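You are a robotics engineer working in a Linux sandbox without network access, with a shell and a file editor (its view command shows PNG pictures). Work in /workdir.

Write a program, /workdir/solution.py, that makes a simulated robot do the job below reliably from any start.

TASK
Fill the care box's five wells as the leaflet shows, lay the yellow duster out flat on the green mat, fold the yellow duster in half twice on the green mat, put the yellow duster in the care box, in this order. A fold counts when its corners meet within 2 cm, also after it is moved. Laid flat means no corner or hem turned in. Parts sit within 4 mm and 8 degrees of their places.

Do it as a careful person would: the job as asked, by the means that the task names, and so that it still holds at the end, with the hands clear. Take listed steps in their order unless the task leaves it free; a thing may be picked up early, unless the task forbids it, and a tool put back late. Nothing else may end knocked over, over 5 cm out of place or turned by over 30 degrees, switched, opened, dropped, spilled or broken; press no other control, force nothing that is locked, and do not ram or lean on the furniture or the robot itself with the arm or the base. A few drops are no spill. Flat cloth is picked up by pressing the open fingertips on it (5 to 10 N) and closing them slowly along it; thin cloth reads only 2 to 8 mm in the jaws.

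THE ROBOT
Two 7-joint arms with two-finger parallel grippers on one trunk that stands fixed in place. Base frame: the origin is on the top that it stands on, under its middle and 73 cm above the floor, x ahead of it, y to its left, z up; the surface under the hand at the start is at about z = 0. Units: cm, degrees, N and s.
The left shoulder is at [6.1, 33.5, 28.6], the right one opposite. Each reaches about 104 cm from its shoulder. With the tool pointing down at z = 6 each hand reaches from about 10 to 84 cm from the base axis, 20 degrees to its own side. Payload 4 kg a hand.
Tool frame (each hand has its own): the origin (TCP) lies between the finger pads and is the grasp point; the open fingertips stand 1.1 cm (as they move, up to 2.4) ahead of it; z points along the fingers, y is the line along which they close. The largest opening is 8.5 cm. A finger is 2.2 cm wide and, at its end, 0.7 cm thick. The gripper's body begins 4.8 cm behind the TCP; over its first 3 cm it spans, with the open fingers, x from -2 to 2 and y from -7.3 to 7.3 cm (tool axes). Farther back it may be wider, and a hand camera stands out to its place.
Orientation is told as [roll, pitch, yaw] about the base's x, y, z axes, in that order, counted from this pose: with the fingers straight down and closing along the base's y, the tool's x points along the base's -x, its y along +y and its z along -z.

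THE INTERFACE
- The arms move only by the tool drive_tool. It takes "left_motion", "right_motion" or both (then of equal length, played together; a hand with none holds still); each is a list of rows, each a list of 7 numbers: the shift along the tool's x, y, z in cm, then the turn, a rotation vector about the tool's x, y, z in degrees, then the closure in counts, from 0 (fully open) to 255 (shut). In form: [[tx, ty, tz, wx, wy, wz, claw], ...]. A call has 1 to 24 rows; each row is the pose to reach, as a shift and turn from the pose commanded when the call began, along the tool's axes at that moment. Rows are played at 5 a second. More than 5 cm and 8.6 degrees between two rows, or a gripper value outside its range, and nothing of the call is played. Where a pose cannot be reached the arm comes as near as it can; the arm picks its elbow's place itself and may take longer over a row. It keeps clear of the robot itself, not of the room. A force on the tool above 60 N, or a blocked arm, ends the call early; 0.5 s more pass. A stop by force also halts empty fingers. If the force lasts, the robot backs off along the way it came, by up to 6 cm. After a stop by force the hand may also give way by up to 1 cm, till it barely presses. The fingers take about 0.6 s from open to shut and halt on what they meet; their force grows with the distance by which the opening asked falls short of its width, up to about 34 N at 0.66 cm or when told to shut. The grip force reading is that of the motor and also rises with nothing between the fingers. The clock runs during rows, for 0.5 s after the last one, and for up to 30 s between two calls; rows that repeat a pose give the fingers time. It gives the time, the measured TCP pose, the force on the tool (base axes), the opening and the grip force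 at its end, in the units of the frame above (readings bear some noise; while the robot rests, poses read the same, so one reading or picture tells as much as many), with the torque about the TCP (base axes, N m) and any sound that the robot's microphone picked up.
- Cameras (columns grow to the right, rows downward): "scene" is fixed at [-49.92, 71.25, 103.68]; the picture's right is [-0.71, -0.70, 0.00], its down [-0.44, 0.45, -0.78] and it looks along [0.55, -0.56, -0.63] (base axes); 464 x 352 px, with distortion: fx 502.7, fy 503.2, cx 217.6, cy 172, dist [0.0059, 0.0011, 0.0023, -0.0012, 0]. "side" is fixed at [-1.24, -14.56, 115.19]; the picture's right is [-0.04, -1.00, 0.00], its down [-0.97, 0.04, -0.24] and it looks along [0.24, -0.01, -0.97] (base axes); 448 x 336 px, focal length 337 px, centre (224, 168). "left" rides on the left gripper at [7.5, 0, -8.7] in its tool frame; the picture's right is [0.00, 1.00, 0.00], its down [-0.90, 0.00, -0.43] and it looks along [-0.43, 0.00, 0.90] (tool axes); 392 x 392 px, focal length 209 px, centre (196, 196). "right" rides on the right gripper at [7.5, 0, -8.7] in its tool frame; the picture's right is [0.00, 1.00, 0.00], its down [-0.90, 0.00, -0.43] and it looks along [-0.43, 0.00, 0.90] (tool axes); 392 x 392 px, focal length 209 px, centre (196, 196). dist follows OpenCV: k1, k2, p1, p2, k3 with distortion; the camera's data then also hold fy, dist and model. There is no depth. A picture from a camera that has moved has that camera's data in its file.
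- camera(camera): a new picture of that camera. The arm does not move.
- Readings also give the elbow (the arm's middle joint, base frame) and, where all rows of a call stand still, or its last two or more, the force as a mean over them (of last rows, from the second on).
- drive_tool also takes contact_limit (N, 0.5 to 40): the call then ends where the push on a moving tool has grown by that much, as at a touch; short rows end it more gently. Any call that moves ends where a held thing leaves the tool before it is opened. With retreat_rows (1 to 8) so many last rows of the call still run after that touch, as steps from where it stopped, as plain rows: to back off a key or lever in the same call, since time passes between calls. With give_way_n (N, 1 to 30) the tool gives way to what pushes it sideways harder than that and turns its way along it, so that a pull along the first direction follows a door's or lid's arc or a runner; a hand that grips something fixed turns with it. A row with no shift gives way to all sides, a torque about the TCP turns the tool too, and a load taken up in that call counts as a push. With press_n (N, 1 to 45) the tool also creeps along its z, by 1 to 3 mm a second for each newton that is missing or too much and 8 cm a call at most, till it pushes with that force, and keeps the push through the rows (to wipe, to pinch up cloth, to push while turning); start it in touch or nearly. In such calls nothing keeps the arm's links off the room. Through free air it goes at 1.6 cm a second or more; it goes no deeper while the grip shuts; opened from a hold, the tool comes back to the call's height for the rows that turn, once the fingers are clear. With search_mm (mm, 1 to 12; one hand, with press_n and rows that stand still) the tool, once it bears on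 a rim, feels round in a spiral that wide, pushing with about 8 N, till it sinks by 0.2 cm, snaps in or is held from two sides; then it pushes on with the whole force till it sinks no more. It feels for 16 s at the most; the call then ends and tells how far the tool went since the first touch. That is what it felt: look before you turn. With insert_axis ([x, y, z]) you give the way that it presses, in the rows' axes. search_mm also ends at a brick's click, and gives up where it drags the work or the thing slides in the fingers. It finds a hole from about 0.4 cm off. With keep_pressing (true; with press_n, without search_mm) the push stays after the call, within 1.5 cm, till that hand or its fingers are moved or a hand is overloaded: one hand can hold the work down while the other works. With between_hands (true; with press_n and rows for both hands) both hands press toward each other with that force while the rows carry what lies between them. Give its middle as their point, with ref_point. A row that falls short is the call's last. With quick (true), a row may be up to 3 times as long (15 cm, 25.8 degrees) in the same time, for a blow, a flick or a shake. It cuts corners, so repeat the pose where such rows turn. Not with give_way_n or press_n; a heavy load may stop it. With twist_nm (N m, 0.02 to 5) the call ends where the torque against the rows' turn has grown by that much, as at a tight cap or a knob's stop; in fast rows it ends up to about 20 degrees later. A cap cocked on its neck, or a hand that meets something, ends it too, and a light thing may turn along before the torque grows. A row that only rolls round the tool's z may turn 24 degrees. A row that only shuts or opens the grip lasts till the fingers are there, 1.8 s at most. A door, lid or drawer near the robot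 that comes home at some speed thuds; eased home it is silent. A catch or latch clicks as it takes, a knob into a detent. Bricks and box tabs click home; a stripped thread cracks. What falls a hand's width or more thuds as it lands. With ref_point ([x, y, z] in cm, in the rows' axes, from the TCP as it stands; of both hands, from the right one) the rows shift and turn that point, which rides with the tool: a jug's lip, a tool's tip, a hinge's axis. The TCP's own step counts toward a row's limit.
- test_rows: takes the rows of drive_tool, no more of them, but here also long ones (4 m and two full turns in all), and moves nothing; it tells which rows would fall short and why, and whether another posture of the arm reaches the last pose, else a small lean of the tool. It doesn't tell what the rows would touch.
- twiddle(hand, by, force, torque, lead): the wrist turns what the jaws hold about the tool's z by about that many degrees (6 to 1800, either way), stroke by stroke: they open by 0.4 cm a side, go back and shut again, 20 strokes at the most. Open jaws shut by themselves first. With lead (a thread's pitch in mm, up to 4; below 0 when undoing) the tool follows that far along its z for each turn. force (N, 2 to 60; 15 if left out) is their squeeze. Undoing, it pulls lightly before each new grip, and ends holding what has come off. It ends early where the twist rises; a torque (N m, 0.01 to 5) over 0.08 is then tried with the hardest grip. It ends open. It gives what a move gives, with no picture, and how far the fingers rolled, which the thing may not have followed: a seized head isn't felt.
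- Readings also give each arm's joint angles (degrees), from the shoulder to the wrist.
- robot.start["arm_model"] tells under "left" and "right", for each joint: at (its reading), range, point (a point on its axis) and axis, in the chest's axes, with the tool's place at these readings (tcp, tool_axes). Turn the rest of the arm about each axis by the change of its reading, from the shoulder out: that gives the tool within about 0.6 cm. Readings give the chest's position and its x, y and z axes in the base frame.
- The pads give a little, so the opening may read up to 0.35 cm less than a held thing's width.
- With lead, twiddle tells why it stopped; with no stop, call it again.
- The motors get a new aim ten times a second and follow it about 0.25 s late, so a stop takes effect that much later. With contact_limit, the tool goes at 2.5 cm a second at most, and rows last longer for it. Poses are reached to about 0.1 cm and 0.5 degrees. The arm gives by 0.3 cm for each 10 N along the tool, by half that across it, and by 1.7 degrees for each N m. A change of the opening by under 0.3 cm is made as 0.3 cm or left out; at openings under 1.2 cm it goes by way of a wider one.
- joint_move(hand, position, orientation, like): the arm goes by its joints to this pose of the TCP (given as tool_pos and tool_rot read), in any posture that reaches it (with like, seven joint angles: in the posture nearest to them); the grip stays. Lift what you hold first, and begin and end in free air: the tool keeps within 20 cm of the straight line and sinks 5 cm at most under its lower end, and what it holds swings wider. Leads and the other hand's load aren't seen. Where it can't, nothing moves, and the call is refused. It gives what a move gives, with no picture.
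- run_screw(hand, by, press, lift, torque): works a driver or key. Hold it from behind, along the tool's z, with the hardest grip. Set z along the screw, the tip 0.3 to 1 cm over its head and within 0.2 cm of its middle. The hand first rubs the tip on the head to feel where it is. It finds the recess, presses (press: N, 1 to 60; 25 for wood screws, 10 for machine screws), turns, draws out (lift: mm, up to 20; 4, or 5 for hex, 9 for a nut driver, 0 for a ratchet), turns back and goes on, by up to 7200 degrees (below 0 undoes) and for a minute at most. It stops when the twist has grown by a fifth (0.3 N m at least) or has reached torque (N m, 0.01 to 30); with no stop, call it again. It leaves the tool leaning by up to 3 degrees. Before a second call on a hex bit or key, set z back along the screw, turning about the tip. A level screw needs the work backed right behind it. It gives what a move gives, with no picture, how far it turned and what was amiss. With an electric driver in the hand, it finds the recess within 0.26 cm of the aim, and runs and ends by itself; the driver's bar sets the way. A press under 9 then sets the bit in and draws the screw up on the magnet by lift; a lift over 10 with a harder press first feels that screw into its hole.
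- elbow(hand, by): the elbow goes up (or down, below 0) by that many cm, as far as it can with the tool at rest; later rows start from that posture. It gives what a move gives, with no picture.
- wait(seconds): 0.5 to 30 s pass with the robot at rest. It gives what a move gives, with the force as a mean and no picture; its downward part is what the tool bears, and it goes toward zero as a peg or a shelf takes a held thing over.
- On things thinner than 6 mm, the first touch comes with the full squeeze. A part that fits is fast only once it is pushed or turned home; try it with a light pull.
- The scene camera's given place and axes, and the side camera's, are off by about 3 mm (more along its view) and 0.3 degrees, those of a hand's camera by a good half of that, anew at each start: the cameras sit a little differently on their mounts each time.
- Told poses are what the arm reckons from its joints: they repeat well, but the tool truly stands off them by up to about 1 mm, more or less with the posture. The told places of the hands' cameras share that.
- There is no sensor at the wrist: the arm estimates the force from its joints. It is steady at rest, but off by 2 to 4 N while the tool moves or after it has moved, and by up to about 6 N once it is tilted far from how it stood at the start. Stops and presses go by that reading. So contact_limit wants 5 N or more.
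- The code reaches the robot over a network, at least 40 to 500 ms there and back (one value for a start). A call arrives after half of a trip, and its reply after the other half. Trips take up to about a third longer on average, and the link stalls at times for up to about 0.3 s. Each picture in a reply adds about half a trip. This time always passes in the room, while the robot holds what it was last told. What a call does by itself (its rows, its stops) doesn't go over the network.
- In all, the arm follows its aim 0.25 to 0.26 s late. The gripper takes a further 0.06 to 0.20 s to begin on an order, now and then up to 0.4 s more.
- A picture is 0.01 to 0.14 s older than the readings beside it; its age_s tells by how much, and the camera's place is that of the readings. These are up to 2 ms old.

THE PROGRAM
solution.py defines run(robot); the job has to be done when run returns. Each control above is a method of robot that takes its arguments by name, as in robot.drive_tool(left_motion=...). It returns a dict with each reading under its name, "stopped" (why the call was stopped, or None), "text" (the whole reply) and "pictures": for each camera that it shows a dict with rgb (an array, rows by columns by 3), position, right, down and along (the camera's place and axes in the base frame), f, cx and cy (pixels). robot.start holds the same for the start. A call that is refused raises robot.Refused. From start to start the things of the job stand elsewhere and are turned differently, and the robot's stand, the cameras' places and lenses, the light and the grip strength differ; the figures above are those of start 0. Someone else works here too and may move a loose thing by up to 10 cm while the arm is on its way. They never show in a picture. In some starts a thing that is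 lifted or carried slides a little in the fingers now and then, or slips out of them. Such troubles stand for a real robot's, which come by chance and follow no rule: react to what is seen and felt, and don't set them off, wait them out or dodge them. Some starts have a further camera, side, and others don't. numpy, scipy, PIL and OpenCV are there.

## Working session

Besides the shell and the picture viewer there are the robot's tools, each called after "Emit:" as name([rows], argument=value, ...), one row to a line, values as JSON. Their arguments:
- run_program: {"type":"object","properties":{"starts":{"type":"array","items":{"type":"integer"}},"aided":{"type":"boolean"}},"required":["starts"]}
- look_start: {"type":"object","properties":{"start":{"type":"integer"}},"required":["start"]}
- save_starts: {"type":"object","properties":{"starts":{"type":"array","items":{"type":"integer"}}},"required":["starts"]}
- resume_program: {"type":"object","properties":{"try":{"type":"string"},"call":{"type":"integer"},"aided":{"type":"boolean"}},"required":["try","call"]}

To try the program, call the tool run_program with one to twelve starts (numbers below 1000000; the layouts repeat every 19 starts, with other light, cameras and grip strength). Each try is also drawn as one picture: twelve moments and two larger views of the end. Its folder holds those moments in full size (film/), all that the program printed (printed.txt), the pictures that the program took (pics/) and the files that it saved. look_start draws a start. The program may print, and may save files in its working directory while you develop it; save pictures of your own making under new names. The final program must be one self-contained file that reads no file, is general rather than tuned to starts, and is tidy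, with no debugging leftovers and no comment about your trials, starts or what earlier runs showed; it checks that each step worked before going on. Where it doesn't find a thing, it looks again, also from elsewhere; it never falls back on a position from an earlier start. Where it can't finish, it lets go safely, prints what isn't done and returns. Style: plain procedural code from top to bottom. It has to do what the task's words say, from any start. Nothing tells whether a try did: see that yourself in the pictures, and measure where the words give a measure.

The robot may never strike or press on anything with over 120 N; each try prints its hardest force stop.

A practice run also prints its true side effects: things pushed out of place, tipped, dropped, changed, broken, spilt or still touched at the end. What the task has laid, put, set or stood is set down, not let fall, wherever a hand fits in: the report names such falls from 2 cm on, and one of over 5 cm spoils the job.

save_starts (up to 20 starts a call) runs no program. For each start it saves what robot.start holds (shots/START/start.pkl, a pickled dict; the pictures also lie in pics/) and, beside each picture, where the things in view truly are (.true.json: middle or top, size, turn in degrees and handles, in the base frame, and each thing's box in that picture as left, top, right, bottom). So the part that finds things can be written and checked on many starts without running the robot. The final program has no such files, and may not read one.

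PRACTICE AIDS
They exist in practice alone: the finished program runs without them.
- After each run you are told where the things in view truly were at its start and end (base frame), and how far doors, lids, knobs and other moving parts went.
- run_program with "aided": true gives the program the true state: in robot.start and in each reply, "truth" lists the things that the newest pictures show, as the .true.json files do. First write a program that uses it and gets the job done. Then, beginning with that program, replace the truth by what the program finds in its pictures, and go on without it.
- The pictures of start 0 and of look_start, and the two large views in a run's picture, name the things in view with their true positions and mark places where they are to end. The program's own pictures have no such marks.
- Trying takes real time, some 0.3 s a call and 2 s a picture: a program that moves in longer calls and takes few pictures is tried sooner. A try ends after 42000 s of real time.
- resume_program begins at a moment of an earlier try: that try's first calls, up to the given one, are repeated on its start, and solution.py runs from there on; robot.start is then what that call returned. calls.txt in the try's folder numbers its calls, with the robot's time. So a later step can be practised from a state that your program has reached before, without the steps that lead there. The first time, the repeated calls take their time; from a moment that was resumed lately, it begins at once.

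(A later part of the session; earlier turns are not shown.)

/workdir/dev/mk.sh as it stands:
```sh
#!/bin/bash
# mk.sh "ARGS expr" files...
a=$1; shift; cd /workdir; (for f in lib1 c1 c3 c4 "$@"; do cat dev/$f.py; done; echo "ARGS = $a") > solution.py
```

```bash
cd /workdir && wc -l s/*.py && cat s/cloth.py
```

```text
   627 s/cloth.py
    41 s/debug.py
   157 s/fold.py
    28 s/main.py
   177 s/models.py
   311 s/motion.py
   499 s/parts.py
   109 s/places.py
    90 s/vision.py
    88 s/x1.py
    54 s/x10.py
   120 s/x11.py
   119 s/x12.py
    29 s/x13.py
   184 s/x14.py
    10 s/x15.py
     7 s/x2.py
     9 s/x3.py
    71 s/x4.py
    56 s/x5.py
    41 s/x6.py
    12 s/x7.py
    30 s/x8.py
    19 s/x9.py
     6 s/xe.py
    21 s/xo.py
  2915 total
# ---------------------------------------------------------------- seeing the duster

SIDE = 31.2                                 # of the duster
NEAREST = 15.0                              # hanging cloth is clear of the robot's feet from here on
THIN, TWO_LAYERS = 0.1, 0.285               # the least that the jaws read on it
CELL, PACE = 0.2, 0.25                      # grain of a top view; step along an outline


def on_mat(x, y, z=0):
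    return S['mat'][0] + turn(UP, S['mat'][1]) @ [x, y, z]


def on_cloth(place, layers=1):
    return at(place, floor_under(place[None])[0] + 0.25 * layers - 0.1)


def yellow(rgb):
    r, g, b = np.moveaxis(blur(rgb, 0.8), -1, 0)
    excess = (r + g) / 2 - b
    purity = excess / (r + 10)
    core = (purity > 0.45) & (g > 0.65 * r) & (g < 1.05 * r) & (excess > 40)
    if core.sum() < 50:
        return core
    return (r > 0.97 * g) & (g > 0.65 * r) & ((excess > 0.5 * np.median(excess[core])) | (purity > 0.42) & (excess > 25))


def trace(pic, centre, z=0.4):
    """The duster in a picture: its outline counterclockwise, how creased it looks along that, and whether all is in view."""
    steps = np.arange(-44, 44, CELL)
    places = np.stack(np.meshgrid(centre[0] + steps, centre[1] + steps, [z], indexing='ij'), axis=-1)[:, :, 0]
    uv = project(pic, places)
    rgb, shown = sample(pic['rgb'].astype(np.float32), uv), sample(pic['open'], uv) > 0.9
    mask = cv2.morphologyEx((yellow(rgb) & shown).astype(np.uint8), cv2.MORPH_CLOSE, np.ones((3, 3)))
    loop = max(cv2.findContours(mask, cv2.RETR_EXTERNAL, cv2.CHAIN_APPROX_NONE)[0], key=cv2.contourArea, default=None)
    if loop is None or cv2.contourArea(loop) * CELL ** 2 < 60:
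        return None
    inner = cv2.erode(cv2.drawContours(np.zeros_like(mask), [loop], 0, 1, -1), np.ones((5, 5))).astype(np.float32)

    def local_mean(image, cm):
        return blur(image * inner, cm / CELL) / (blur(inner, cm / CELL) + 1e-6)

    tone = np.log(rgb + 25)
    creases = local_mean(sum(np.abs(local_mean(t, 0.3) - local_mean(t, 1.2)) for t in (tone[..., 1], tone[..., 2])), 2)
    cells = tuple(loop[::-1, 0, ::-1].T)
    line = ndimage.gaussian_filter1d(np.column_stack([places[cells], creases[cells]]), 1.5, axis=0, mode='wrap')
    line = line if area(line) > 0 else line[::-1]
    run = np.cumsum(np.linalg.norm((line - np.roll(line, 1, 0))[:, :2], axis=1))
    line = np.stack([np.interp(np.arange(0, run[-1], PACE), run, column, period=run[-1]) for column in line.T], axis=1)
    return dict(outline=line[:, :3] * [1, 1, 0], creases=line[:, 3], whole=cv2.erode(shown * np.uint8(1), np.ones((5, 5)))[cells].all())


def area(outline):
    return float(np.sum(outline[:, 0] * np.roll(outline[:, 1], -1) - outline[:, 1] * np.roll(outline[:, 0], -1)) / 2)


def bends(outline, near, far):
    """At each point of an outline: the inner angle between the stretches near to far cm either way, and its middle heading."""
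    back, on = (np.roll(outline, s * int(far / PACE), 0) - np.roll(outline, s * int(near / PACE), 0) for s in (1, -1))
    angle = np.degrees(np.arctan2(np.cross(on, back)[:, 2], (on * back).sum(axis=1))) % 360
    return angle, np.degrees(np.arctan2(on[:, 1], on[:, 0])) + angle / 2


def tips(outline):
    angle = bends(outline, 0, 2)[0]
    return np.flatnonzero((angle == ndimage.minimum_filter1d(angle, 21, mode='wrap')) & (angle < 145))


def rectangle(outline):
    """The least rectangle round an outline: its middle, its yaw, its depth along that and its width."""
    yaw = (cv2.minAreaRect(outline[:, :2].astype(np.float32))[2] + 45) % 90 - 45
    local = outline @ turn(UP, yaw)
    return turn(UP, yaw) @ (local.max(axis=0) + local.min(axis=0)) / 2, yaw, *np.ptp(local, axis=0)[:2]


def meeting(*runs):
    """Where the lines along two stretches of an outline cross."""
    normals = [np.linalg.svd((run - run.mean(axis=0))[:, :2])[2][1] for run in runs]
    x, y, w = np.cross(*([*normal, -normal @ run[:, :2].mean(axis=0)] for normal, run in zip(normals, runs)))
    return np.array([x, y, 0]) / (w + 1e-9)


def corners(outline):
    """Where the lines along an outline's four sides meet: far left, near left, near right, far right."""
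    ends = np.linalg.norm(frame(*rectangle(outline), 0, 99)[:, None] - outline, axis=2).argmin(axis=1)
    runs = [outline[(a + np.arange(10, max((b - a) % len(outline) - 10, 12))) % len(outline)] for a, b in zip(np.roll(ends, 1), ends)]
    return np.array([meeting(runs[k], runs[k - 3]) for k in range(4)])


def measures(outline):
    """An outline's sides (far, left, near, right), and how far it stays from each of their corners."""
    points = corners(outline)
    return np.linalg.norm(points - np.roll(points, 1, 0), axis=1), np.linalg.norm(points[:, None] - outline, axis=2).min(axis=1)


def lies_on_mat(outline):
    return np.abs((outline - S['mat'][0]) @ turn(UP, S['mat'][1]))[:, :2].max() < 21


def stand_by(hand):
    """Takes a hand off the mat."""
    if hand == 'left':
        park(hand)
    else:
        travel(hand, leaning(hand, at([24, S['mat'][0][1] - 36], 24), 0))


def look_at_duster(centre, height=52, hand='left', tag='look'):
    """The whole duster from above. Looks from other places till it is in view."""
    z, elsewhere = max(centre[2], 0.4), [on_mat(-4, 26), on_mat(0, 0), on_mat(2, -30), on_mat(10, 24), on_mat(-16, 40)]
    for attempt in range(8):
        stand_by(other(hand))
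        pose = eye_pose(hand, at(centre, height), 0, 8)
        shape = pose and travel(hand, pose) and trace(picture(hand, tag), centre, z)
        if shape and (shape['whole'] or attempt > 2):
            du(tag); log('area %.0f' % area(shape['outline']), 'sides, cuts', *(m.round(1) for m in measures(shape['outline'])))  #D
            for either in HANDS:
                straighten(either)
            return shape
        log('LOOK AGAIN', centre, bool(pose), bool(shape))  #D
        centre = rectangle(shape['outline'])[0] if shape else elsewhere[attempt % len(elsewhere)]
        hand, height = 'left' if centre[1] > on_mat(0, -20)[1] else 'right', min(height + 10, 52)
    raise Failed('the duster is nowhere to be seen')


# ---------------------------------------------------------------- holding cloth

def at_tips(tip, R):
    """The pose in which the lowest edge of the fingertips is at the height of tip."""
    return tip - TIP * R[:, 2] + 1.1 * abs(R[2, 0]) * UP, R


def leaning(hand, tip, yaw, away=ORIGIN):
    """A pose for the fingertips, the wrist leaning by the vector away (degrees) and along the arm as its reach needs."""
    base = Rot.from_rotvec(np.cross(UP, away), degrees=True).as_matrix() @ downward(yaw)
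    side, best = np.cross(tip - SHOULDER[hand], UP), (-np.inf, None)
    for angle in sorted(range(-44, 70, 2), key=abs):
        pose = at_tips(tip, turn(side, angle) @ base)
        best = max(best, (slack(hand, *pose), pose), key=lambda b: b[0])
        if best[0] > 1:
            break
    return best[1]


def limbs(hand, p, R):
    """Balls (x, y, z, radius) that cover a hand, its camera and its arm."""
    local = np.array([[0, 1.6, 0, 1.6], [0, -1.6, 0, 1.6], [0, 3.5, -5.5, 2.8], [0, -3.5, -5.5, 2.8], [7.5, 0, -10.5, 3.4],
                      *([0, 0, -z, 4.4] for z in (10, 15, 20, 25, WRIST))])
    q = np.radians(posture(hand, p, R)[0])
    wrist = p - WRIST * R[:, 2]
    elbow = SHOULDER[hand] + UPPER_ARM * (np.sin(q[1]) * way(heading(wrist - SHOULDER[hand])) + np.cos(q[1]) * UP)
    return np.vstack([np.column_stack([p + local[:, :3] @ R.T, local[:, 3]]), np.linspace([*wrist, 4.6], [*elbow, 5], 6)[1:],
                      np.linspace([*elbow, 5], [*SHOULDER[hand], 5.5], 7)[1:]])


def hold_poses(hand, grip, keys, slant=0):
    """A hand's poses for keys (middle, spin, widening) of a pair of hands; grip is its (offset from their middle, yaw).

    The right wrist leans to the right by slant degrees at least.
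    """
    offset, yaw = grip
    span, poses = 2 * np.linalg.norm(offset), []
    for middle, spin, more in keys:
        out = turn(UP, spin) @ offset * 2 / max(span, 1)
        tip = middle + out * (span + more) / 2
        across = max(slant, np.clip(1.8 * (tip[1] - 12), 0, 36) * np.clip((tip[2] - 1.2) / 7, 0, 1) * out[0] ** 2) * (hand == 'right')
        poses.append(leaning(hand, tip, yaw + spin, out * np.clip(1.5 * (25 - span - more), 0, 19) + across * way(-90)))
    return poses


def pinch_choices(hand, spot, middle, keys, points):
    """The ways, as (cost, pose, yaw, balls), for a hand to pinch at a spot and to follow keys.

    A spot is a place, a closing line, how strictly that is meant, and any shifts that the hand is to make there.
    """
    place, closing, strictness, *shifts = spot
    choices = []
    for yaw in closing + 90 + np.arange(0, 360, 15):
        cost = strictness * abs(wrap(2 * (yaw - closing - 90))) / 2
        later = hold_poses(hand, (at(place - middle, 0), yaw), keys) if cost < 100 else None
        if later is None or any(slack(hand, *pose) < 0 or clearance(*pose, 4, points) < 0.5 for pose in later):
            continue
        rolls = [posture(hand, *pose)[0][6] for pose in later]
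        for tilt in (0, 8, -8, 16, -16, 24, -24, 32, -32, 40):
            p, R = at_tips(place, downward(yaw, tilt))
            roll = np.array([posture(hand, p, R)[0][6]] + rolls)
            if (np.abs(np.diff(roll)).max(initial=0) < 170
                    and all(min(slack(hand, p + shift + z * UP, R) for z in (0, 7)) >= 0 and clearance(p + shift, R, 5, points) > 0.5
                            for shift in [ORIGIN] + shifts)):
                strain = abs(tilt) + 0.04 * np.abs(roll).max() + 0.5 * max(0, np.abs(roll).max() - 130)
                choices.append((cost + strain, (p, R), yaw, [limbs(hand, *pose) for pose in [(p, R)] + later]))
    return sorted(choices, key=lambda choice: choice[0])[:70]


def pinch_plans(spots, lift, lay, margin=5):
    """Ways for one hand or both to pinch at spots and to follow the keys of lift and lay clear of each other.

    The cheapest comes first; each of the others has a wrist turned differently.
    """
    middle, points = np.mean([spot[0] for spot in spots.values()], axis=0), obstacles()
    choices = [pinch_choices(hand, spot, middle, [lift[-1], lay[-1]], points) for hand, spot in spots.items()]
    if not all(choices):
        return
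    costs = sum(np.meshgrid(*([choice[0] for choice in c] for c in choices), indexing='ij'))
    yaws = np.array(np.meshgrid(*([choice[2] for choice in c] for c in choices), indexing='ij'))
    if len(choices) == 2:
        a, b = (np.array([choice[3] for choice in c]) for c in choices)
        room = np.array([(np.linalg.norm(balls[:, :, None, :3] - b[:, :, None, :, :3], axis=-1)
                          - balls[:, :, None, 3] - b[:, :, None, :, 3]).min(axis=(1, 2, 3)) for balls in a])
        costs = costs + np.where(room < 1.5, np.inf, 8 * np.maximum(0, margin - room))
    for _ in range(4):
        if costs.min() < np.inf:
            best = {hand: c[k] for hand, c, k in zip(spots, choices, np.unravel_index(np.argmin(costs), costs.shape))}
            yield dict(cost=costs.min(), lift=lift, lay=lay, poses={hand: choice[1] for hand, choice in best.items()},
                       grips={hand: (at(spots[hand][0] - middle, 0), choice[2]) for hand, choice in best.items()})
            costs[np.all([np.abs(wrap(y - choice[2])) < 40 for y, choice in zip(yaws, best.values())], axis=0)] = np.inf


def reach_down(plan, gap):
    """Sets the fingertips just above the cloth, if the arms can follow the whole plan. Returns whether it did."""
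    poses = plan['poses']
    log('GRIPS', *(p + TIP * R[:, 2] for p, R in poses.values()), 'cost %.0f spin %.0f' % (plan['cost'], plan['lift'][-1][1]), *[(round(wrap(g[1])), round(np.degrees(np.arcsin(poses[h][1][2, 0])))) for h, g in plan['grips'].items()])  #D
    ways, points = {}, obstacles()
    for hand, (p, R) in poses.items():
        beside = p + 9 * UP + unit(SHOULDER[hand] * [0, 1, 0]) * 10 * (len(poses) - 1)
        roomy = all(clearance(place, R, 8.5, points) > 1 for place in np.linspace(at(beside, 16), p + 6 * UP, 5))
        path = next(ways_to(hand, (beside if roomy and slack(hand, beside, R) > 0 else p + 9 * UP, R)), None)
        if path is None:
            return False
        ways[hand] = path[:-1] + [(p + 6 * UP, R, claw(gap))]
    return (reachable({hand: path + [poses[hand]] + hold_poses(hand, plan['grips'][hand], plan['lift'])
                       + hold_poses(hand, plan['grips'][hand], plan['lay'], plan.get('slant', 0)) for hand, path in ways.items()})
            and move(ways, hold=2) and move({hand: [(p + 0.3 * UP, R)] for hand, (p, R) in poses.items()}, step=2.5))


def first_reached(plans, gap):
    return next((plan for plan in plans if reach_down(plan, gap)), None)


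def shorter(gap):
    """By how much the fingers reach less far when they are wide open."""
    return 0.215 * max(0, gap - 4.6)


def pinch(hands, gap, force, pinning=None):
    """Presses the open fingertips on the cloth, shuts them along it and lifts a little.

    With pinning, a direction for each hand, the finger on that side stays where it is and the other sweeps up to it.
    """
    for wait in (3, 0, 0):
        gaps = [gap] * wait + list(np.linspace(gap, 0, max(7, int(gap) + 2))[1:]) + [0]
        if play({hand: [(S['aim'][hand][0] + (gap - g) / 2 * (pinning[hand] if pinning else 0) + (shorter(gap) - shorter(g)) * UP,
                         S['aim'][hand][1], claw(g) if g else SHUT) for g in gaps] for hand in hands}, press_n=force):
            break
        gap = max(reading(hand, 'finger_gap') for hand in hands)
    pinched = [reading(hand, 'finger_gap') for hand in hands]  #D
    play({hand: [(measured(hand)[0] + z * UP, S['aim'][hand][1], SHUT) for z in (0.2, 0.2, 0.7, 1.4, 2.2, 2.2)] for hand in hands})
    log('pinched', pinched, [reading(hand, 'finger_gap') for hand in hands], 'gap %.1f F %.0f' % (gap, force))  #D


def holds_cloth(hands):
    return all(reading(hand, 'finger_gap') > THIN for hand in hands)


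def release(hands, gap=4.5):
    play({hand: [(p - min(s, 3) * R[:, 2] + max(s - 3, 0) * UP, R, claw(gap)) for s in (0, 0, 0, 1, 3, 6, 10)]
          for hand, (p, R) in S['aim'].items() if hand in hands})


def take_cloth(poses, centre, gap, force, least=1.5 * THIN):
    """Pinches the cloth in each hand; one that finds too little tries again nearer to centre. Returns whether all hold some."""
    pinch(list(poses), gap, force)
    for hand, (p, R) in poses.items():
        for attempt in (1, 2):
< truncated lines 302-371 >
...d d[0] >= 0.07 * k), 0)
    run = edge[first + 4:first + 20]
    along = unit(run[-4:].mean(axis=0) - run[:4].mean(axis=0))
    inward = sense * np.cross(UP, along)
    start = run.mean(axis=0) + along * (along @ (edge[first] - run.mean(axis=0)))
    aside = 2.3 if first > 2 or angle > 100 else np.clip(1.7 + depth / np.tan(np.radians(angle)), 1.7, 3)
    return on_cloth(start + aside * along + depth * inward), heading(inward), strictness


def thin_ends(shape):
    """Points of the outline that stand out and look like one layer; the best first."""
    outline = shape['outline']
    merit = np.linalg.norm(outline - outline.mean(axis=0), axis=1) - 200 * shape['creases']
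    merit -= [max([0] + [9 - dist(point, place) for place in S['held']]) for point in outline]
    peaks = np.flatnonzero(merit == ndimage.maximum_filter1d(merit, 41, mode='wrap'))
    near = [min(tips(outline), key=lambda k: dist(outline[k], outline[peak]), default=peak) for peak in peaks]
    return [k if dist(outline[k], outline[peak]) < 3 else peak
            for _, k, peak in sorted(zip(-merit[peaks], near, peaks))]


def leave_hem(hands, toward):
    """Opens the jaws on a hem that they have laid. If they are square to it they first tip it outward."""
    square = holds_cloth(hands) and all(abs(S['aim'][hand][1][:, 1] @ way(toward)) > 0.9 for hand in hands)
    tipping = turn(way(toward - 90), 25 * square)
    move({hand: [at_tips(at(p + TIP * R[:, 2], 1.05), tipping @ R)] for hand, (p, R) in S['aim'].items() if hand in hands}, step=0.7)
    out = tipping @ way(toward) * square
    play({hand: [(p + gap / 2 * out + z * UP, R, claw(gap)) for gap, z in zip([1.5, 3] + [4.5] * 6, (0, 0, 0, 0, 1, 3, 6, 10))]
          for hand, (p, R) in S['aim'].items() if hand in hands})


def drag_out(shape):
    """Hangs the duster from one point and trails it across the mat, so that a corner comes last. Returns whether it did."""
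    outline = shape['outline']
    places = [on_mat(2, y, z) for y, z in ((33, 45), (25, 41), (14, 32), (-10, 3), (-13, 2.3))]
    for index in thin_ends(shape)[:4]:
        spots = [hem_spot(outline, index, sense, 2.3, 0.5) for sense in (1, -1)]
        plans = [dict(plan, cost=plan['cost'] + extra) for spot in spots for spin, extra in ((wrap(90 - spot[1]), 0), (0, 25))
                 for plan in lay_plans({'left': spot}, places, spin)]
        plan = first_reached(sorted(plans, key=lambda plan: plan['cost'])[:5], 3.6)
        if plan:
            S.update(held=[outline[index]], trail=90, repeats=0)
            if not take_cloth(plan['poses'], outline.mean(axis=0), 3.6, 7):
                return False
            swing(plan['grips'], plan['lift'], hold=1)
            lay(plan['grips'], plan['lay'])
            leave_hem(['left'], -90)
            S['held'] = [places[-1]]
            return True
    return False


def hem_pairs(shape):
    """Stretches (cost, from, to) of the outline that may be a hem, with a corner at one end at least; the likeliest first."""
    outline, count, ends = shape['outline'], len(shape['outline']), tips(shape['outline'])
    doubt = 100 * shape['creases'] + 10
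    doubt[ends] += np.minimum(0.3 * np.abs(bends(outline, 0, 2)[0][ends] - 100), 9) - 10
    depth = outline @ way(S['trail'])
    doubt[ends] -= 4 * (depth[ends] > depth.max() - 3)
    pairs = set()
    for a in ends:
        for sense in (1, -1):
            options = []
            for steps in range(int(14 / PACE), min(int(40 / PACE), count // 2)):
                run = (a + sense * np.arange(steps + 1)) % count
                b, chord = run[-1], outline[run[-1]] - outline[a]
                span = np.linalg.norm(chord)
                if 15 < span < 33.5 and (b in ends or steps % 6 == 0):
                    bulge = sense * np.cross(outline[run] - outline[a], chord / span)[:, 2]
                    held = sum(any(dist(outline[k], place) < 7 for place in S['held']) for k in (a, b))
                    parallel = abs(chord @ way(S['trail'])) < 0.5 * span
                    cost = (doubt[a] + doubt[b] + 0.5 * min(doubt[a], doubt[b]) + 3 * bulge.max() - 3 * bulge.min()
                            + max(0, 30.5 - span) + (0, 0, 12)[held] + 5 * S['repeats'] * parallel * (span < 29.5)
                            + 15 * sum(dist(outline[k], place) < 5 for k in (a, b) for place in S['missed']))
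                    options.append((round(cost, 1), *(a, b)[::sense]))
            pairs.update(sorted(options)[:1])
    return sorted(pairs)


def hem_plans(outline, a, b, depth):
    """The ways for both hands to take a stretch of the outline and to lay the duster out behind it, the stretch leading."""
    out = heading(outline[b] - outline[a]) - 90
    spots = [hem_spot(outline, k, sense, depth, 0.8 if area(outline) > 0.55 * SIDE ** 2 else 0.5) for k, sense in ((a, 1), (b, -1))]
    span = dist(spots[0][0], spots[1][0])
    length = float(np.hypot(27.7, max(0, 27 - span)))
    for toward, (right, left) in ((0, spots), (180, spots[::-1])):
        spin = wrap(toward - out)
        x = max(on_mat(13.5, 0)[0], NEAREST + length + 9) if toward == 0 else max(on_mat(-13.5, 0)[0], NEAREST + 6)
        places = lay_way(at([x, on_mat(0, max(span, 24) / 2 - 14)[1]], 0), toward, length, length + 9)
        for plan in lay_plans({'left': left, 'right': right}, places, spin) if abs(spin) < 125 else ():
            yield dict(plan, cost=plan['cost'] + 0.1 * abs(spin), span=span, toward=toward, ends=outline[[a, b]])


def draw_taut(plan):
    """Moves the left hand away from the right one till the cloth pulls on that. Returns by how much."""
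    top, spin, _ = plan['lift'][-1]
    most, rest = 33 - plan['span'], reading('right', 'wrist_force')[1]
    p, R = measured('left')
    for _ in range(3):
        done = swing({'left': plan['grips']['left']}, [(top + most / 2 * way(90), spin, most)], step=0.5, contact_limit=5)
        pull = reading('right', 'wrist_force')[1] - rest
        log('pull %.1f' % pull, [reading(h, 'finger_gap') for h in HANDS])  #D
        if done or pull > 1.3 or not holds_cloth(HANDS):
            break
    after = measured('left')
    more = (after[0] + TIP * after[1][:, 2] - p - TIP * R[:, 2])[1]
    log('taut %.1f -> %.1f' % (plan['span'], plan['span'] + more))  #D
    return more - 0.8


def rub(shifts, legs, widening=0):
    """Slides the fingertips along a shift for each hand, the jaws widening on the way, and lifts them.

    Each leg tells to what share of the shift it goes, how hard the fingertips press, and in how many rows.
    """
    done = 0
    for share, force, count in legs:
        shares = [done] * 2 * bool(force) + [*np.linspace(done, share, count), share, share]
        play({hand: [(S['aim'][hand][0] + (f - done) * shift - 0.15 * max(0, f * widening - 2.7) * UP, S['aim'][hand][1],
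                      claw(1.3 + f * widening)) for f in shares] for hand, shift in shifts.items()},
             **({'press_n': force} if force else {}))
        done = share
        zs('leg')  #D
    play({hand: [(measured(hand)[0] + z * UP, S['aim'][hand][1], S['claw'][hand]) for z in (1, 4, 8, 12, 12)] for hand in shifts})
    zs('wiped')  #D


def wipe(strokes, legs, widening=0):
    """Sets both hands down and rubs along their strokes (place, shift). Returns whether the arms could."""
    spots = {hand: (on_cloth(strokes[hand][0]), heading(strokes[hand][1]), 3 if widening else 0.3, strokes[hand][1]) for hand in HANDS}
    keys = [(at(spots['left'][0] + spots['right'][0], 16) / 2, 0, 0)]
    if not first_reached(pinch_plans(spots, keys, keys), 1.3):
        return False
    rub({hand: shift for hand, (_, shift) in strokes.items()}, legs, widening)
    return True


def corner_stroke(outline, index, inset, length):
    points = corners(outline)
    out = unit(points[index] - points.mean(axis=0))
    return points[index] - inset * out, length * out


def tip_below(hand, out):
    """Where the hems meet at the corner below a hand, and how far the duster's tip stands back from there."""
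    p, R = measured(hand)
    point = below = at(p + TIP * R[:, 2], 0)
    shape = trace(picture(hand, 'tip'), below)
    if shape is None:
        return point, 0
    outline = shape['outline']
    point = outline[np.argmax(outline @ out - 3 * np.maximum(np.linalg.norm(outline - below, axis=1), 7))]
    for _ in range(3):
        beside = outline[np.abs(np.linalg.norm(outline - point, axis=1) - 4.3) < 2.1]
        hems = [beside[sense * np.cross(out, beside - point)[:, 2] > 0] for sense in (1, -1)]
        if min(map(len, hems)) < 10 or dist(point, below) > 7:
            return point, 0
        point = meeting(*hems)
    log('TIP', hand, point, 'cut %.2f' % np.linalg.norm(outline - point, axis=1).min())  #D
    return point, np.linalg.norm(outline - point, axis=1).min()


def crimp(outs):
    """Bends down the tips that curl up below the hands, because folding would turn them in. Returns the hands that did."""
    ways = {}
    for hand, out in outs.items():
        point, cut = tip_below(hand, out)
        if 0.52 < cut < 1.6:
            place = on_cloth(point - np.clip(2.55 + cut, 3.15, 3.65) * out)
            ways[hand] = [(*at_tips(place + z * UP, S['aim'][hand][1]), claw(1.3)) for z in (4, 0.3)]
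    if ways and move(ways, step=2, hold=1):
        rub({hand: 0.9 * outs[hand] for hand in ways}, [(1, 0, 5), (-0.05, 5, 6)], 1.8)
        [tip_below(hand, outs[hand]) for hand in ways]  #D
    return list(ways)


def smooth_corners(outline, crimped):
    """Strokes the corners flat, two at a time: the inner finger stays, the outer one slides out over the corner."""
    insets = np.maximum(5.5, 2 * measures(outline)[1] + 1.5)
    for pair in ({'left': 0, 'right': 3}, {'left': 1, 'right': 2}):
        strokes = {hand: corner_stroke(outline, k, insets[k], 2.75) for hand, k in pair.items()}
        if wipe(strokes, [(1, 4, 10)], 5.5):
            crimped.update(pair[hand] for hand in crimp({hand: unit(strokes[hand][1]) for hand in HANDS if pair[hand] not in crimped}))


def unroll(outline, index, beyond):
    """Draws a corner that is tucked under out over the mat's edge and back, so that the edge catches its tip and turns it out."""
    cut, hand = measures(outline)[1][index], HANDS[index // 2]
    tip, out = corner_stroke(outline, index, 2 * cut, 1)
    across = way(S['mat'][1] + (90, 90, -90, 0)[index])
    length = max(21 + beyond - (tip - S['mat'][0]) @ across, 0.5)
    for inset in (3, 6, 9):
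        if wipe({hand: (tip - (1.5 + beyond) * out, length * across),
                 other(hand): (corner_stroke(outline, index - 2, inset, 0)[0], length * (across @ out) * out)},
                [(1, 4, 8), (min(0, 1 - (4 + 2 * cut) / length), 4, 14)]):
            break


def slide_onto_mat(outline):
    """Draws the flat duster toward the middle of the mat by its two leading corners."""
    shift = 0.8 * (S['mat'][0] - corners(outline).mean(axis=0))
    for inset in (2.5, 5, 8):
        if wipe({hand: (corner_stroke(outline, k, inset, 0)[0], shift) for hand, k in zip(HANDS, (0, 3) if shift[0] > 0 else (1, 2))}, [(1, 5, 10)]):
            break


def lay_out(shape, gap, force, inset):
    """Lifts the duster by its likeliest hem, draws that taut and lays the rest out behind it. Returns whether it did."""
    outline, plans = shape['outline'], []
    for cost, a, b in hem_pairs(shape)[:5]:
        if sum(rank < cost for rank, plan in plans) < 6:
            plans += [(cost + 0.08 * plan['cost'], plan) for plan in hem_plans(outline, a, b, gap / 2 + inset)]
    plan = first_reached((plan for _, plan in sorted(plans, key=lambda p: p[0])[:12]), gap)
    if plan is None:
        return False
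    log('LAY span %.1f to %d' % (plan['span'], plan['toward']), 'var', gap, force, inset)  #D
    if not take_cloth(plan['poses'], outline.mean(axis=0), gap, force):
        S['missed'] += list(plan['ends'])
        return False
    swing(plan['grips'], plan['lift'], hold=2)
    more = draw_taut(plan) if plan['span'] < 26.8 and holds_cloth(HANDS) else np.clip(27.9 - plan['span'], 0.2, 0.6)
    du('hang')  #D
    lay(plan['grips'], [(at(place, max(place[2], 2.3)) + more / 2 * way(90), spin, more) for place, spin, _ in plan['lay']])
    du('laid')  #D
    leave_hem(HANDS, plan['toward'])
    S.update(held=[measured(hand)[0] for hand in HANDS], trail=plan['toward'] + 180, missed=[],
             repeats=(S['repeats'] if abs(plan['lift'][-1][1]) < 40 else 0) + 1)
    return True


def flatten(shape, allowance):
    """Smooths a duster that is nearly flat, and mends what little is left. Returns how it lies then and whether that will do."""
    crimped, tried = set(), []
    while True:
        outline = shape['outline']
        sides, cuts = measures(outline)
        worst = int(cuts.argmax())
        even = bool(tried) and sides.min() > 30.1 - allowance and area(outline) > 945 - 25 * allowance
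        square = cuts[worst] < 1.05 + allowance / 3
        if even and square and lies_on_mat(outline):
            return shape, True
        if sides.min() < 28.5 or area(outline) < 905 or cuts[worst] > 4:
            return shape, False
        if even and square and tried.count('slide') < 2:
            log('SLIDE')  #D
            slide_onto_mat(outline)
            tried.append('slide')
        elif tried and not square and tried.count(worst) < 2:
            log('UNROLL', worst)  #D
            unroll(outline, worst, 1 + 0.7 * tried.count(worst))
            tried.append(worst)
        elif tried.count('smooth') < 2:
            smooth_corners(outline, crimped)
            tried.append('smooth')
        else:
            return shape, False
        shape = look_at_duster(on_mat(0, 0), tag='smooth')


def spread(shape):
    """Lays the duster out flat on the mat. Returns its outline.

    Where a lay brings no gain the jaws had several layers, so the next one takes another bite.
    """
    S.update(missed=[], repeats=0)
    bites = ((4.2, 7, 0.3), (2.8, 5, 0), (3, 4, 1.2))
    lays = stalls = smoothings = 0
    for _ in range(24):
        if area(shape['outline']) > 905 and measures(shape['outline'])[0].min() > 28.5:
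            shape, flat = flatten(shape, min(0.15 * smoothings, 0.8))
            if flat:
                return shape['outline']
            smoothings += 1
        if time.time() - T0 > LIMIT: raise Failed('time')  #D
        share = area(shape['outline']) / SIDE ** 2
        hang = share < 0.45 and lays % 4 == 0 or len(S['missed']) > 4
        done = drag_out(shape) if hang else lay_out(shape, *(bites[stalls % 3] if share < 0.7 else (4.2, 7, -0.1)))
        if not done:
            S['missed'] += [ORIGIN]
        elif hang:
            S['missed'] = []
        lays = lays + done if share < 0.45 else 1
        shape = look_at_duster(on_mat(2, 5 * hang) if done else rectangle(shape['outline'])[0], tag='op')
        stalls = 0 if hang or area(shape['outline']) / SIDE ** 2 > share + 0.15 else stalls + 1
    raise Failed('the duster does not come to lie flat')
```

```bash
cd /workdir && cat s/fold.py s/main.py s/debug.py mk.sh
```

```text
# ---------------------------------------------------------------- folding and stowing the duster

def crease_way(end, toward, length):
    """Places through which a hanging crease goes, so that the hems below it brush the mat before they come down."""
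    return [at(end - s * way(toward), z) for s, z in ((28, length + 2.3), (27, length + 0.5), (10, length - 4.1), (3, 2.6), (0, end[2]))]


def lay_crease(plan, trail):
    """Lifts the pinched duster, so that its halves hang together, and lays it down with that crease leading."""
    du('ridge')  #D
    swing(plan['grips'], plan['lift'], step=3.2, hold=1)
    du('hang')  #D
    lay(plan['grips'], plan['lay'], plan.get('slant', 0))
    du('laid')  #D
    S.update(held=[measured(hand)[0] for hand in HANDS], trail=trail)


def fold_once(outline):
    """Folds the flat duster across. The middle of each side is measured from the hem that was not pinched."""
    far_left, near_left, near_right, far_right = corners(outline)
    sense = -np.sign(way(S['trail'])[0])
    left, right = ((far + near) / 2 + unit(far - near) * (sense * max(0, SIDE - dist(far, near)) / 2 - 0.25)
                   for far, near in ((far_left, near_left), (far_right, near_right)))
    inward, closing = 2 * unit(right - left), heading(left - right) - 90
    spots = {'left': (on_cloth(left + inward), closing, 5), 'right': (on_cloth(right - inward), closing, 5)}
    reach = max(11, NEAREST + 34 - S['mat'][0][0])
    plan = first_reached((plan for x, y in ((reach, -3), (reach - 0.7, -1.5), (reach, 1)) for margin in (6, 9)
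                          for plan in lay_plans(spots, crease_way(on_mat(x, y, 1.1), 0, 14.3), wrap(-closing), 0.2, margin)), 4.6)
    if plan and take_cloth(plan['poses'], (left + right) / 2, 4.6, 10):
        lay_crease(plan, 180)
        release(HANDS, 5)
    return look_at_duster(on_mat(reach - 6.4, -2), 38, tag='fold1')


def crease_plan(left, right, yaw, more):
    """The plan by which two hands that face each other fold the strip."""
    middle, places = at(left + right, 0) / 2, crease_way(on_mat(4.6, -8, 2.4), -90, 12.7)
    return dict(cost=0, slant=42, grips={'left': (at(left - middle, 0), yaw), 'right': (at(right - middle, 0), yaw + 180)},
                lift=[(place, spin, more) for place, spin, _ in lift_keys(middle, places[0], -yaw)],
                lay=[(place, -yaw, more) for place in places[1:]])


def hem_ahead(back):
    """How far ahead of the right fingertips the arch's hem lies, where it rests on the mat beside them."""
    pic, (p, R) = picture('right', 'arch'), measured('right')
    steps, asides = np.arange(-6, 6, 0.05), np.array([-7, -6, -5, -4, 4, 5, 6, 7])
    places = at(p + TIP * R[:, 2], 0.3) + steps[:, None, None] * back + asides[:, None] * np.cross(UP, back)
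    cloth = sample(yellow(pic['rgb'].astype(np.float32)) * pic['open'], project(pic, places)) > 0.5
    return np.where(cloth.any(axis=0), steps[cloth.argmax(axis=0)], 6).reshape(2, 4).min(axis=1).min()


def take_arch(back):
    """Shuts the right hand on both layers of the arch. Returns how far it had to advance for that.

    Where it finds one layer alone, or the crown props the jaws, it raises the arch and takes it anew.
    """
    (p, R), ahead = S['aim']['right'], 0
    for attempt in range(3):
        if attempt:
            stay(['right'], [claw(6.5)] * 3)
            stay(['left'], [SHUT] * 3, [0.7, 1.5, 1.5])
        ahead = float(np.clip(ahead + hem_ahead(back) + 1.9 + 0.4 * attempt, -1, 3.8 + 0.5 * attempt))
        move({'right': [(p + ahead * back, R)]}, step=1.5, hold=1)
        stay(['right'], [claw(4), claw(2.5), claw(1.3), SHUT, SHUT])
        log('GAPS', [reading(h, 'finger_gap') for h in HANDS], 'ahead %.1f' % ahead); picture('right', 'ridge_r')  #D
        if TWO_LAYERS < reading('right', 'finger_gap') < 0.75:
            break
    return ahead


def fold_again(outline):
    """Folds the strip in half.

    The left hand pinches the crease and draws it up and back. That raises both layers of the open side in an arch
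    between the open fingers of the right hand, which takes it by its faces.
    """
    far_left, near_left, near_right, far_right = corners(outline)
    far, near = (far_left + far_right) / 2, (near_left + near_right) / 2
    yaw = heading(far - near)
    back, aside, axes = way(yaw), way(yaw + 90), downward(yaw + 180, -20)
    left, right = at(far - 1.25 * back + 0.65 * aside, 0.5), at(near + 1.8 * back + 0.4 * aside, 1.2)
    poses = {'left': at_tips(left, downward(yaw, -9)), 'right': at_tips(right, axes)}
    plan = dict(crease_plan(left, right, yaw, 0), poses=poses)
    if reach_down(plan, 4.4) or repose('right', (poses['right'][0] + [-4, -20, 20], axes)) and reach_down(plan, 4.4):
        move({'right': [(*poses['right'], claw(6.5))]}, hold=1)
        picture('left', 'down_l')  #D
        if take_cloth({'left': poses['left']}, far, 4.4, 6, TWO_LAYERS):
            picture('left', 'ridge_l')  #D
            p, R = measured('left')
            left, right = p + TIP * R[:, 2], right + 2.7 * back
            move({'left': [at_tips(at(left + draw * back, 6), downward(yaw, -17)) for draw in (0, 2.2)],
                  'right': [at_tips(right + draw * back, axes) for draw in (-2, 0)]}, step=1.5, hold=1)
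            du('arch')  #D
            ahead = take_arch(back)
            if holds_cloth(HANDS):
                lay_crease(crease_plan(left + 2.2 * back, right + ahead * back, yaw, 0.2 + 0.7 * ahead), 90)
                log('GAPS', [reading(h, 'finger_gap') for h in HANDS]); picture('right', 'laid_r')  #D
                release(HANDS, 4)
                return look_at_duster(on_mat(3, -4, 0.7), 30, 'right', tag='fold2')
        release(HANDS, 4)
    return look_at_duster(on_mat(4, -2), 42, tag='fold2')


def is_folded(outline, depth, width, allowance):
    """Whether an outline is that of layers that lie on each other."""
    sides, cuts = measures(outline)
    return np.abs(sides - [width, depth, width, depth] - 0.5).max() < 0.9 + allowance and cuts.max() < 1.05 + allowance


def trail(outline, places, tag):
    """Takes the packet by the middle of its second crease and trails it through places, which also squares its layers."""
    _, _, near_right, far_right = corners(outline)
    yaw = heading(far_right - near_right)
    place = on_cloth((far_right + near_right) / 2 + 0.85 * way(yaw + 90), 3)
    plan = dict(cost=0, poses={'right': leaning('right', place, yaw, 7 * way(yaw - 90))}, grips={'right': (ORIGIN, yaw)},
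                lift=[(at(place, 6), 0, 0)], lay=[(p, S['box'][1] - yaw, 0) for p in places])
    if reach_down(plan, 3.1):
        pinch(['right'], 3.1, 8, {'right': way(yaw + 90)})
        du('taken'); picture('right', 'ridge_s')  #D
        if reading('right', 'finger_gap') > 0.34:
            swing(plan['grips'], plan['lift'] + plan['lay'], step=2.5)
            du('carried'); picture('right', 'carried')  #D
        release(['right'], 5)
    return look_at_duster(at(places[-1] + 6 * way(90), floor_under(places[-1][None])[0] + 0.55), 32, 'right', tag=tag)


def lies_in_box(outline):
    local = (outline - in_box([3.1, 0, 0])) @ turn(UP, S['box'][1])
    return (np.abs(local[:, :2]) < [10.3, 11.9]).all()


def put_duster_away():
    """Spreads, folds and stows the duster. Where a step goes wrong it begins again with the spreading."""
    shape = look_at_duster(on_mat(-8, 33), 46, tag='heap')
    S.update(held=[], trail=90)
    for allowance in (0, 0.1, 0.2, 0.3, 0.4, 0.5):
        S['done'] = 1
        outline = spread(shape)
        log('RESULT flat')  #D
        S['done'] = 2
        shape = fold_once(outline)
        pairs('fold1')  #D
        if not is_folded(shape['outline'], SIDE / 2, SIDE, allowance):
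            continue
        shape = fold_again(shape['outline'])
        pairs('fold2')  #D
        for _ in range(3):
            if is_folded(shape['outline'], SIDE / 2, SIDE / 2, allowance + 0.2) and lies_on_mat(shape['outline']):
                S['done'] = 3
                shape = trail(shape['outline'], [in_box([3.1, y, z]) for y, z in ((10, 8), (0, 7), (-4, 4), (-6, 2.4))], 'stow')
                pairs('stow')  #D
                if is_folded(shape['outline'], SIDE / 2, SIDE / 2, allowance + 0.35) and lies_in_box(shape['outline']):
                    return
        S['held'] = list(corners(shape['outline'])[[0, 2, 3]])
    raise Failed('the duster does not stay folded')




# ---------------------------------------------------------------- the job

STEPS = ('fill the wells', 'lay the duster out flat', 'fold it twice', 'put it in the box')


def let_go_safely():
    """Lowers whatever a hand still holds till it rests, opens the hand and lifts it clear."""
    for hand in HANDS:
        p, R = S['aim'][hand] = measured(hand)
        gap = reading(hand, 'finger_gap')
        if S['claw'][hand] == SHUT and gap > THIN:
            move({hand: [(at(p, TIP + 1), R)]}, step=0.5, contact_limit=6)
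            let_go(hand, min(gap + 2, 8.5))
        move({hand: [raised(S['aim'][hand], 20)]})


def run(robot):
    begin(robot)
    try:
        fill_wells()
        put_duster_away()
        log('DONE')  #D
    except (Failed, robot.Refused) as trouble:
        log('FAILED', trouble)  #D
        print(f"Not done: {', '.join(STEPS[S['done']:])} ({trouble}).")
        let_go_safely()
import pickle, time
np.set_printoptions(precision=2, suppress=True, linewidth=200)
LIMIT = 2500; T0 = time.time(); S.update(calls=0, n=0, truth={})
def log(*a):
    with open('log.txt', 'a') as f:
        print('[%5.1f|%4.0f|%d]' % (S['last']['clock'], time.time() - T0, S['calls']), *a, file=f)
def said(r):
    return [l for l in r['text'].split('\n') if not l.startswith(('left_', 'right_', 'chest', 'clock', 'truth'))]
def keep(r, cam, tag):
    S['calls'] += 1; S['n'] += 1
    for t in r.get('truth') or []: S['truth'][t['name'] + (' top' if 'top' in t else '')] = t
    pickle.dump({'pic': r['pictures'][cam], 'truth': r.get('truth'), 'read': {k: v for k, v in S['last'].items() if k not in ('pictures', 'truth', 'text')}}, open('p%02d_%s.pkl' % (S['n'], tag or cam), 'wb'))
def show(h, tag=''):
    r = S['last']
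    log(tag, h, r[h + '_tool_pos'], 'F', r[h + '_wrist_force'], 'gap', r[h + '_finger_gap'], 'gf', r[h + '_grip_force'], 'q', np.round(r[h + '_joint angles']).astype(int))
def shows(hands, tag=''):
    for h in hands: show(h, tag)
def true(name):
    for t in S['last'].get('truth') or []: S['truth'][t['name'] + (' top' if 'top' in t else '')] = t
    return S['truth'].get(name)
def du(tag=''):
    t = true('yellow duster')
    if t: log(tag, 'duster', t['own_corners'], t['top_z'], t['lies_open'])
NAMES = {'jar': 'beeswax jar', 'bottle': 'oak oil bottle', 'green pot': 'green touch-up pot', 'blue pot': 'blue touch-up pot', 'cork': 'cork block'}
def told(name):
    t = true(NAMES[name])
    log('found', name, S['parts'][name], t and (t['centre'], t['yaw'], t['tilt']), np.round(S['fit'][:2], 2))


def pairs(tag):
    t = true('yellow duster')
    if t:
        C = np.array(t['own_corners']); log('RESULT', tag, sorted(round(float(np.linalg.norm(C[i] - C[j])), 1) for i in range(4) for j in range(i)))


def zs(tag):
    t = true('yellow duster')
    if t:
        C = np.array(t['own_corners']); c = C.mean(axis=0)
        o = [int(np.argmax((C - c)[:, :2] @ v)) for v in ([1, 1], [-1, 1], [-1, -1], [1, -1])]
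        log('%-8s' % tag, ' '.join('%s%d %s' % (n, k, C[k]) for n, k in zip('FL NL NR FR'.split(), o)), t['top_z'], [reading(h, 'finger_gap') for h in HANDS])
#!/bin/bash
cd /workdir; (cat s/motion.py s/debug.py; for f in "$@"; do cat s/$f.py; done) > solution.py
python3 dev/lint.py solution.py
```

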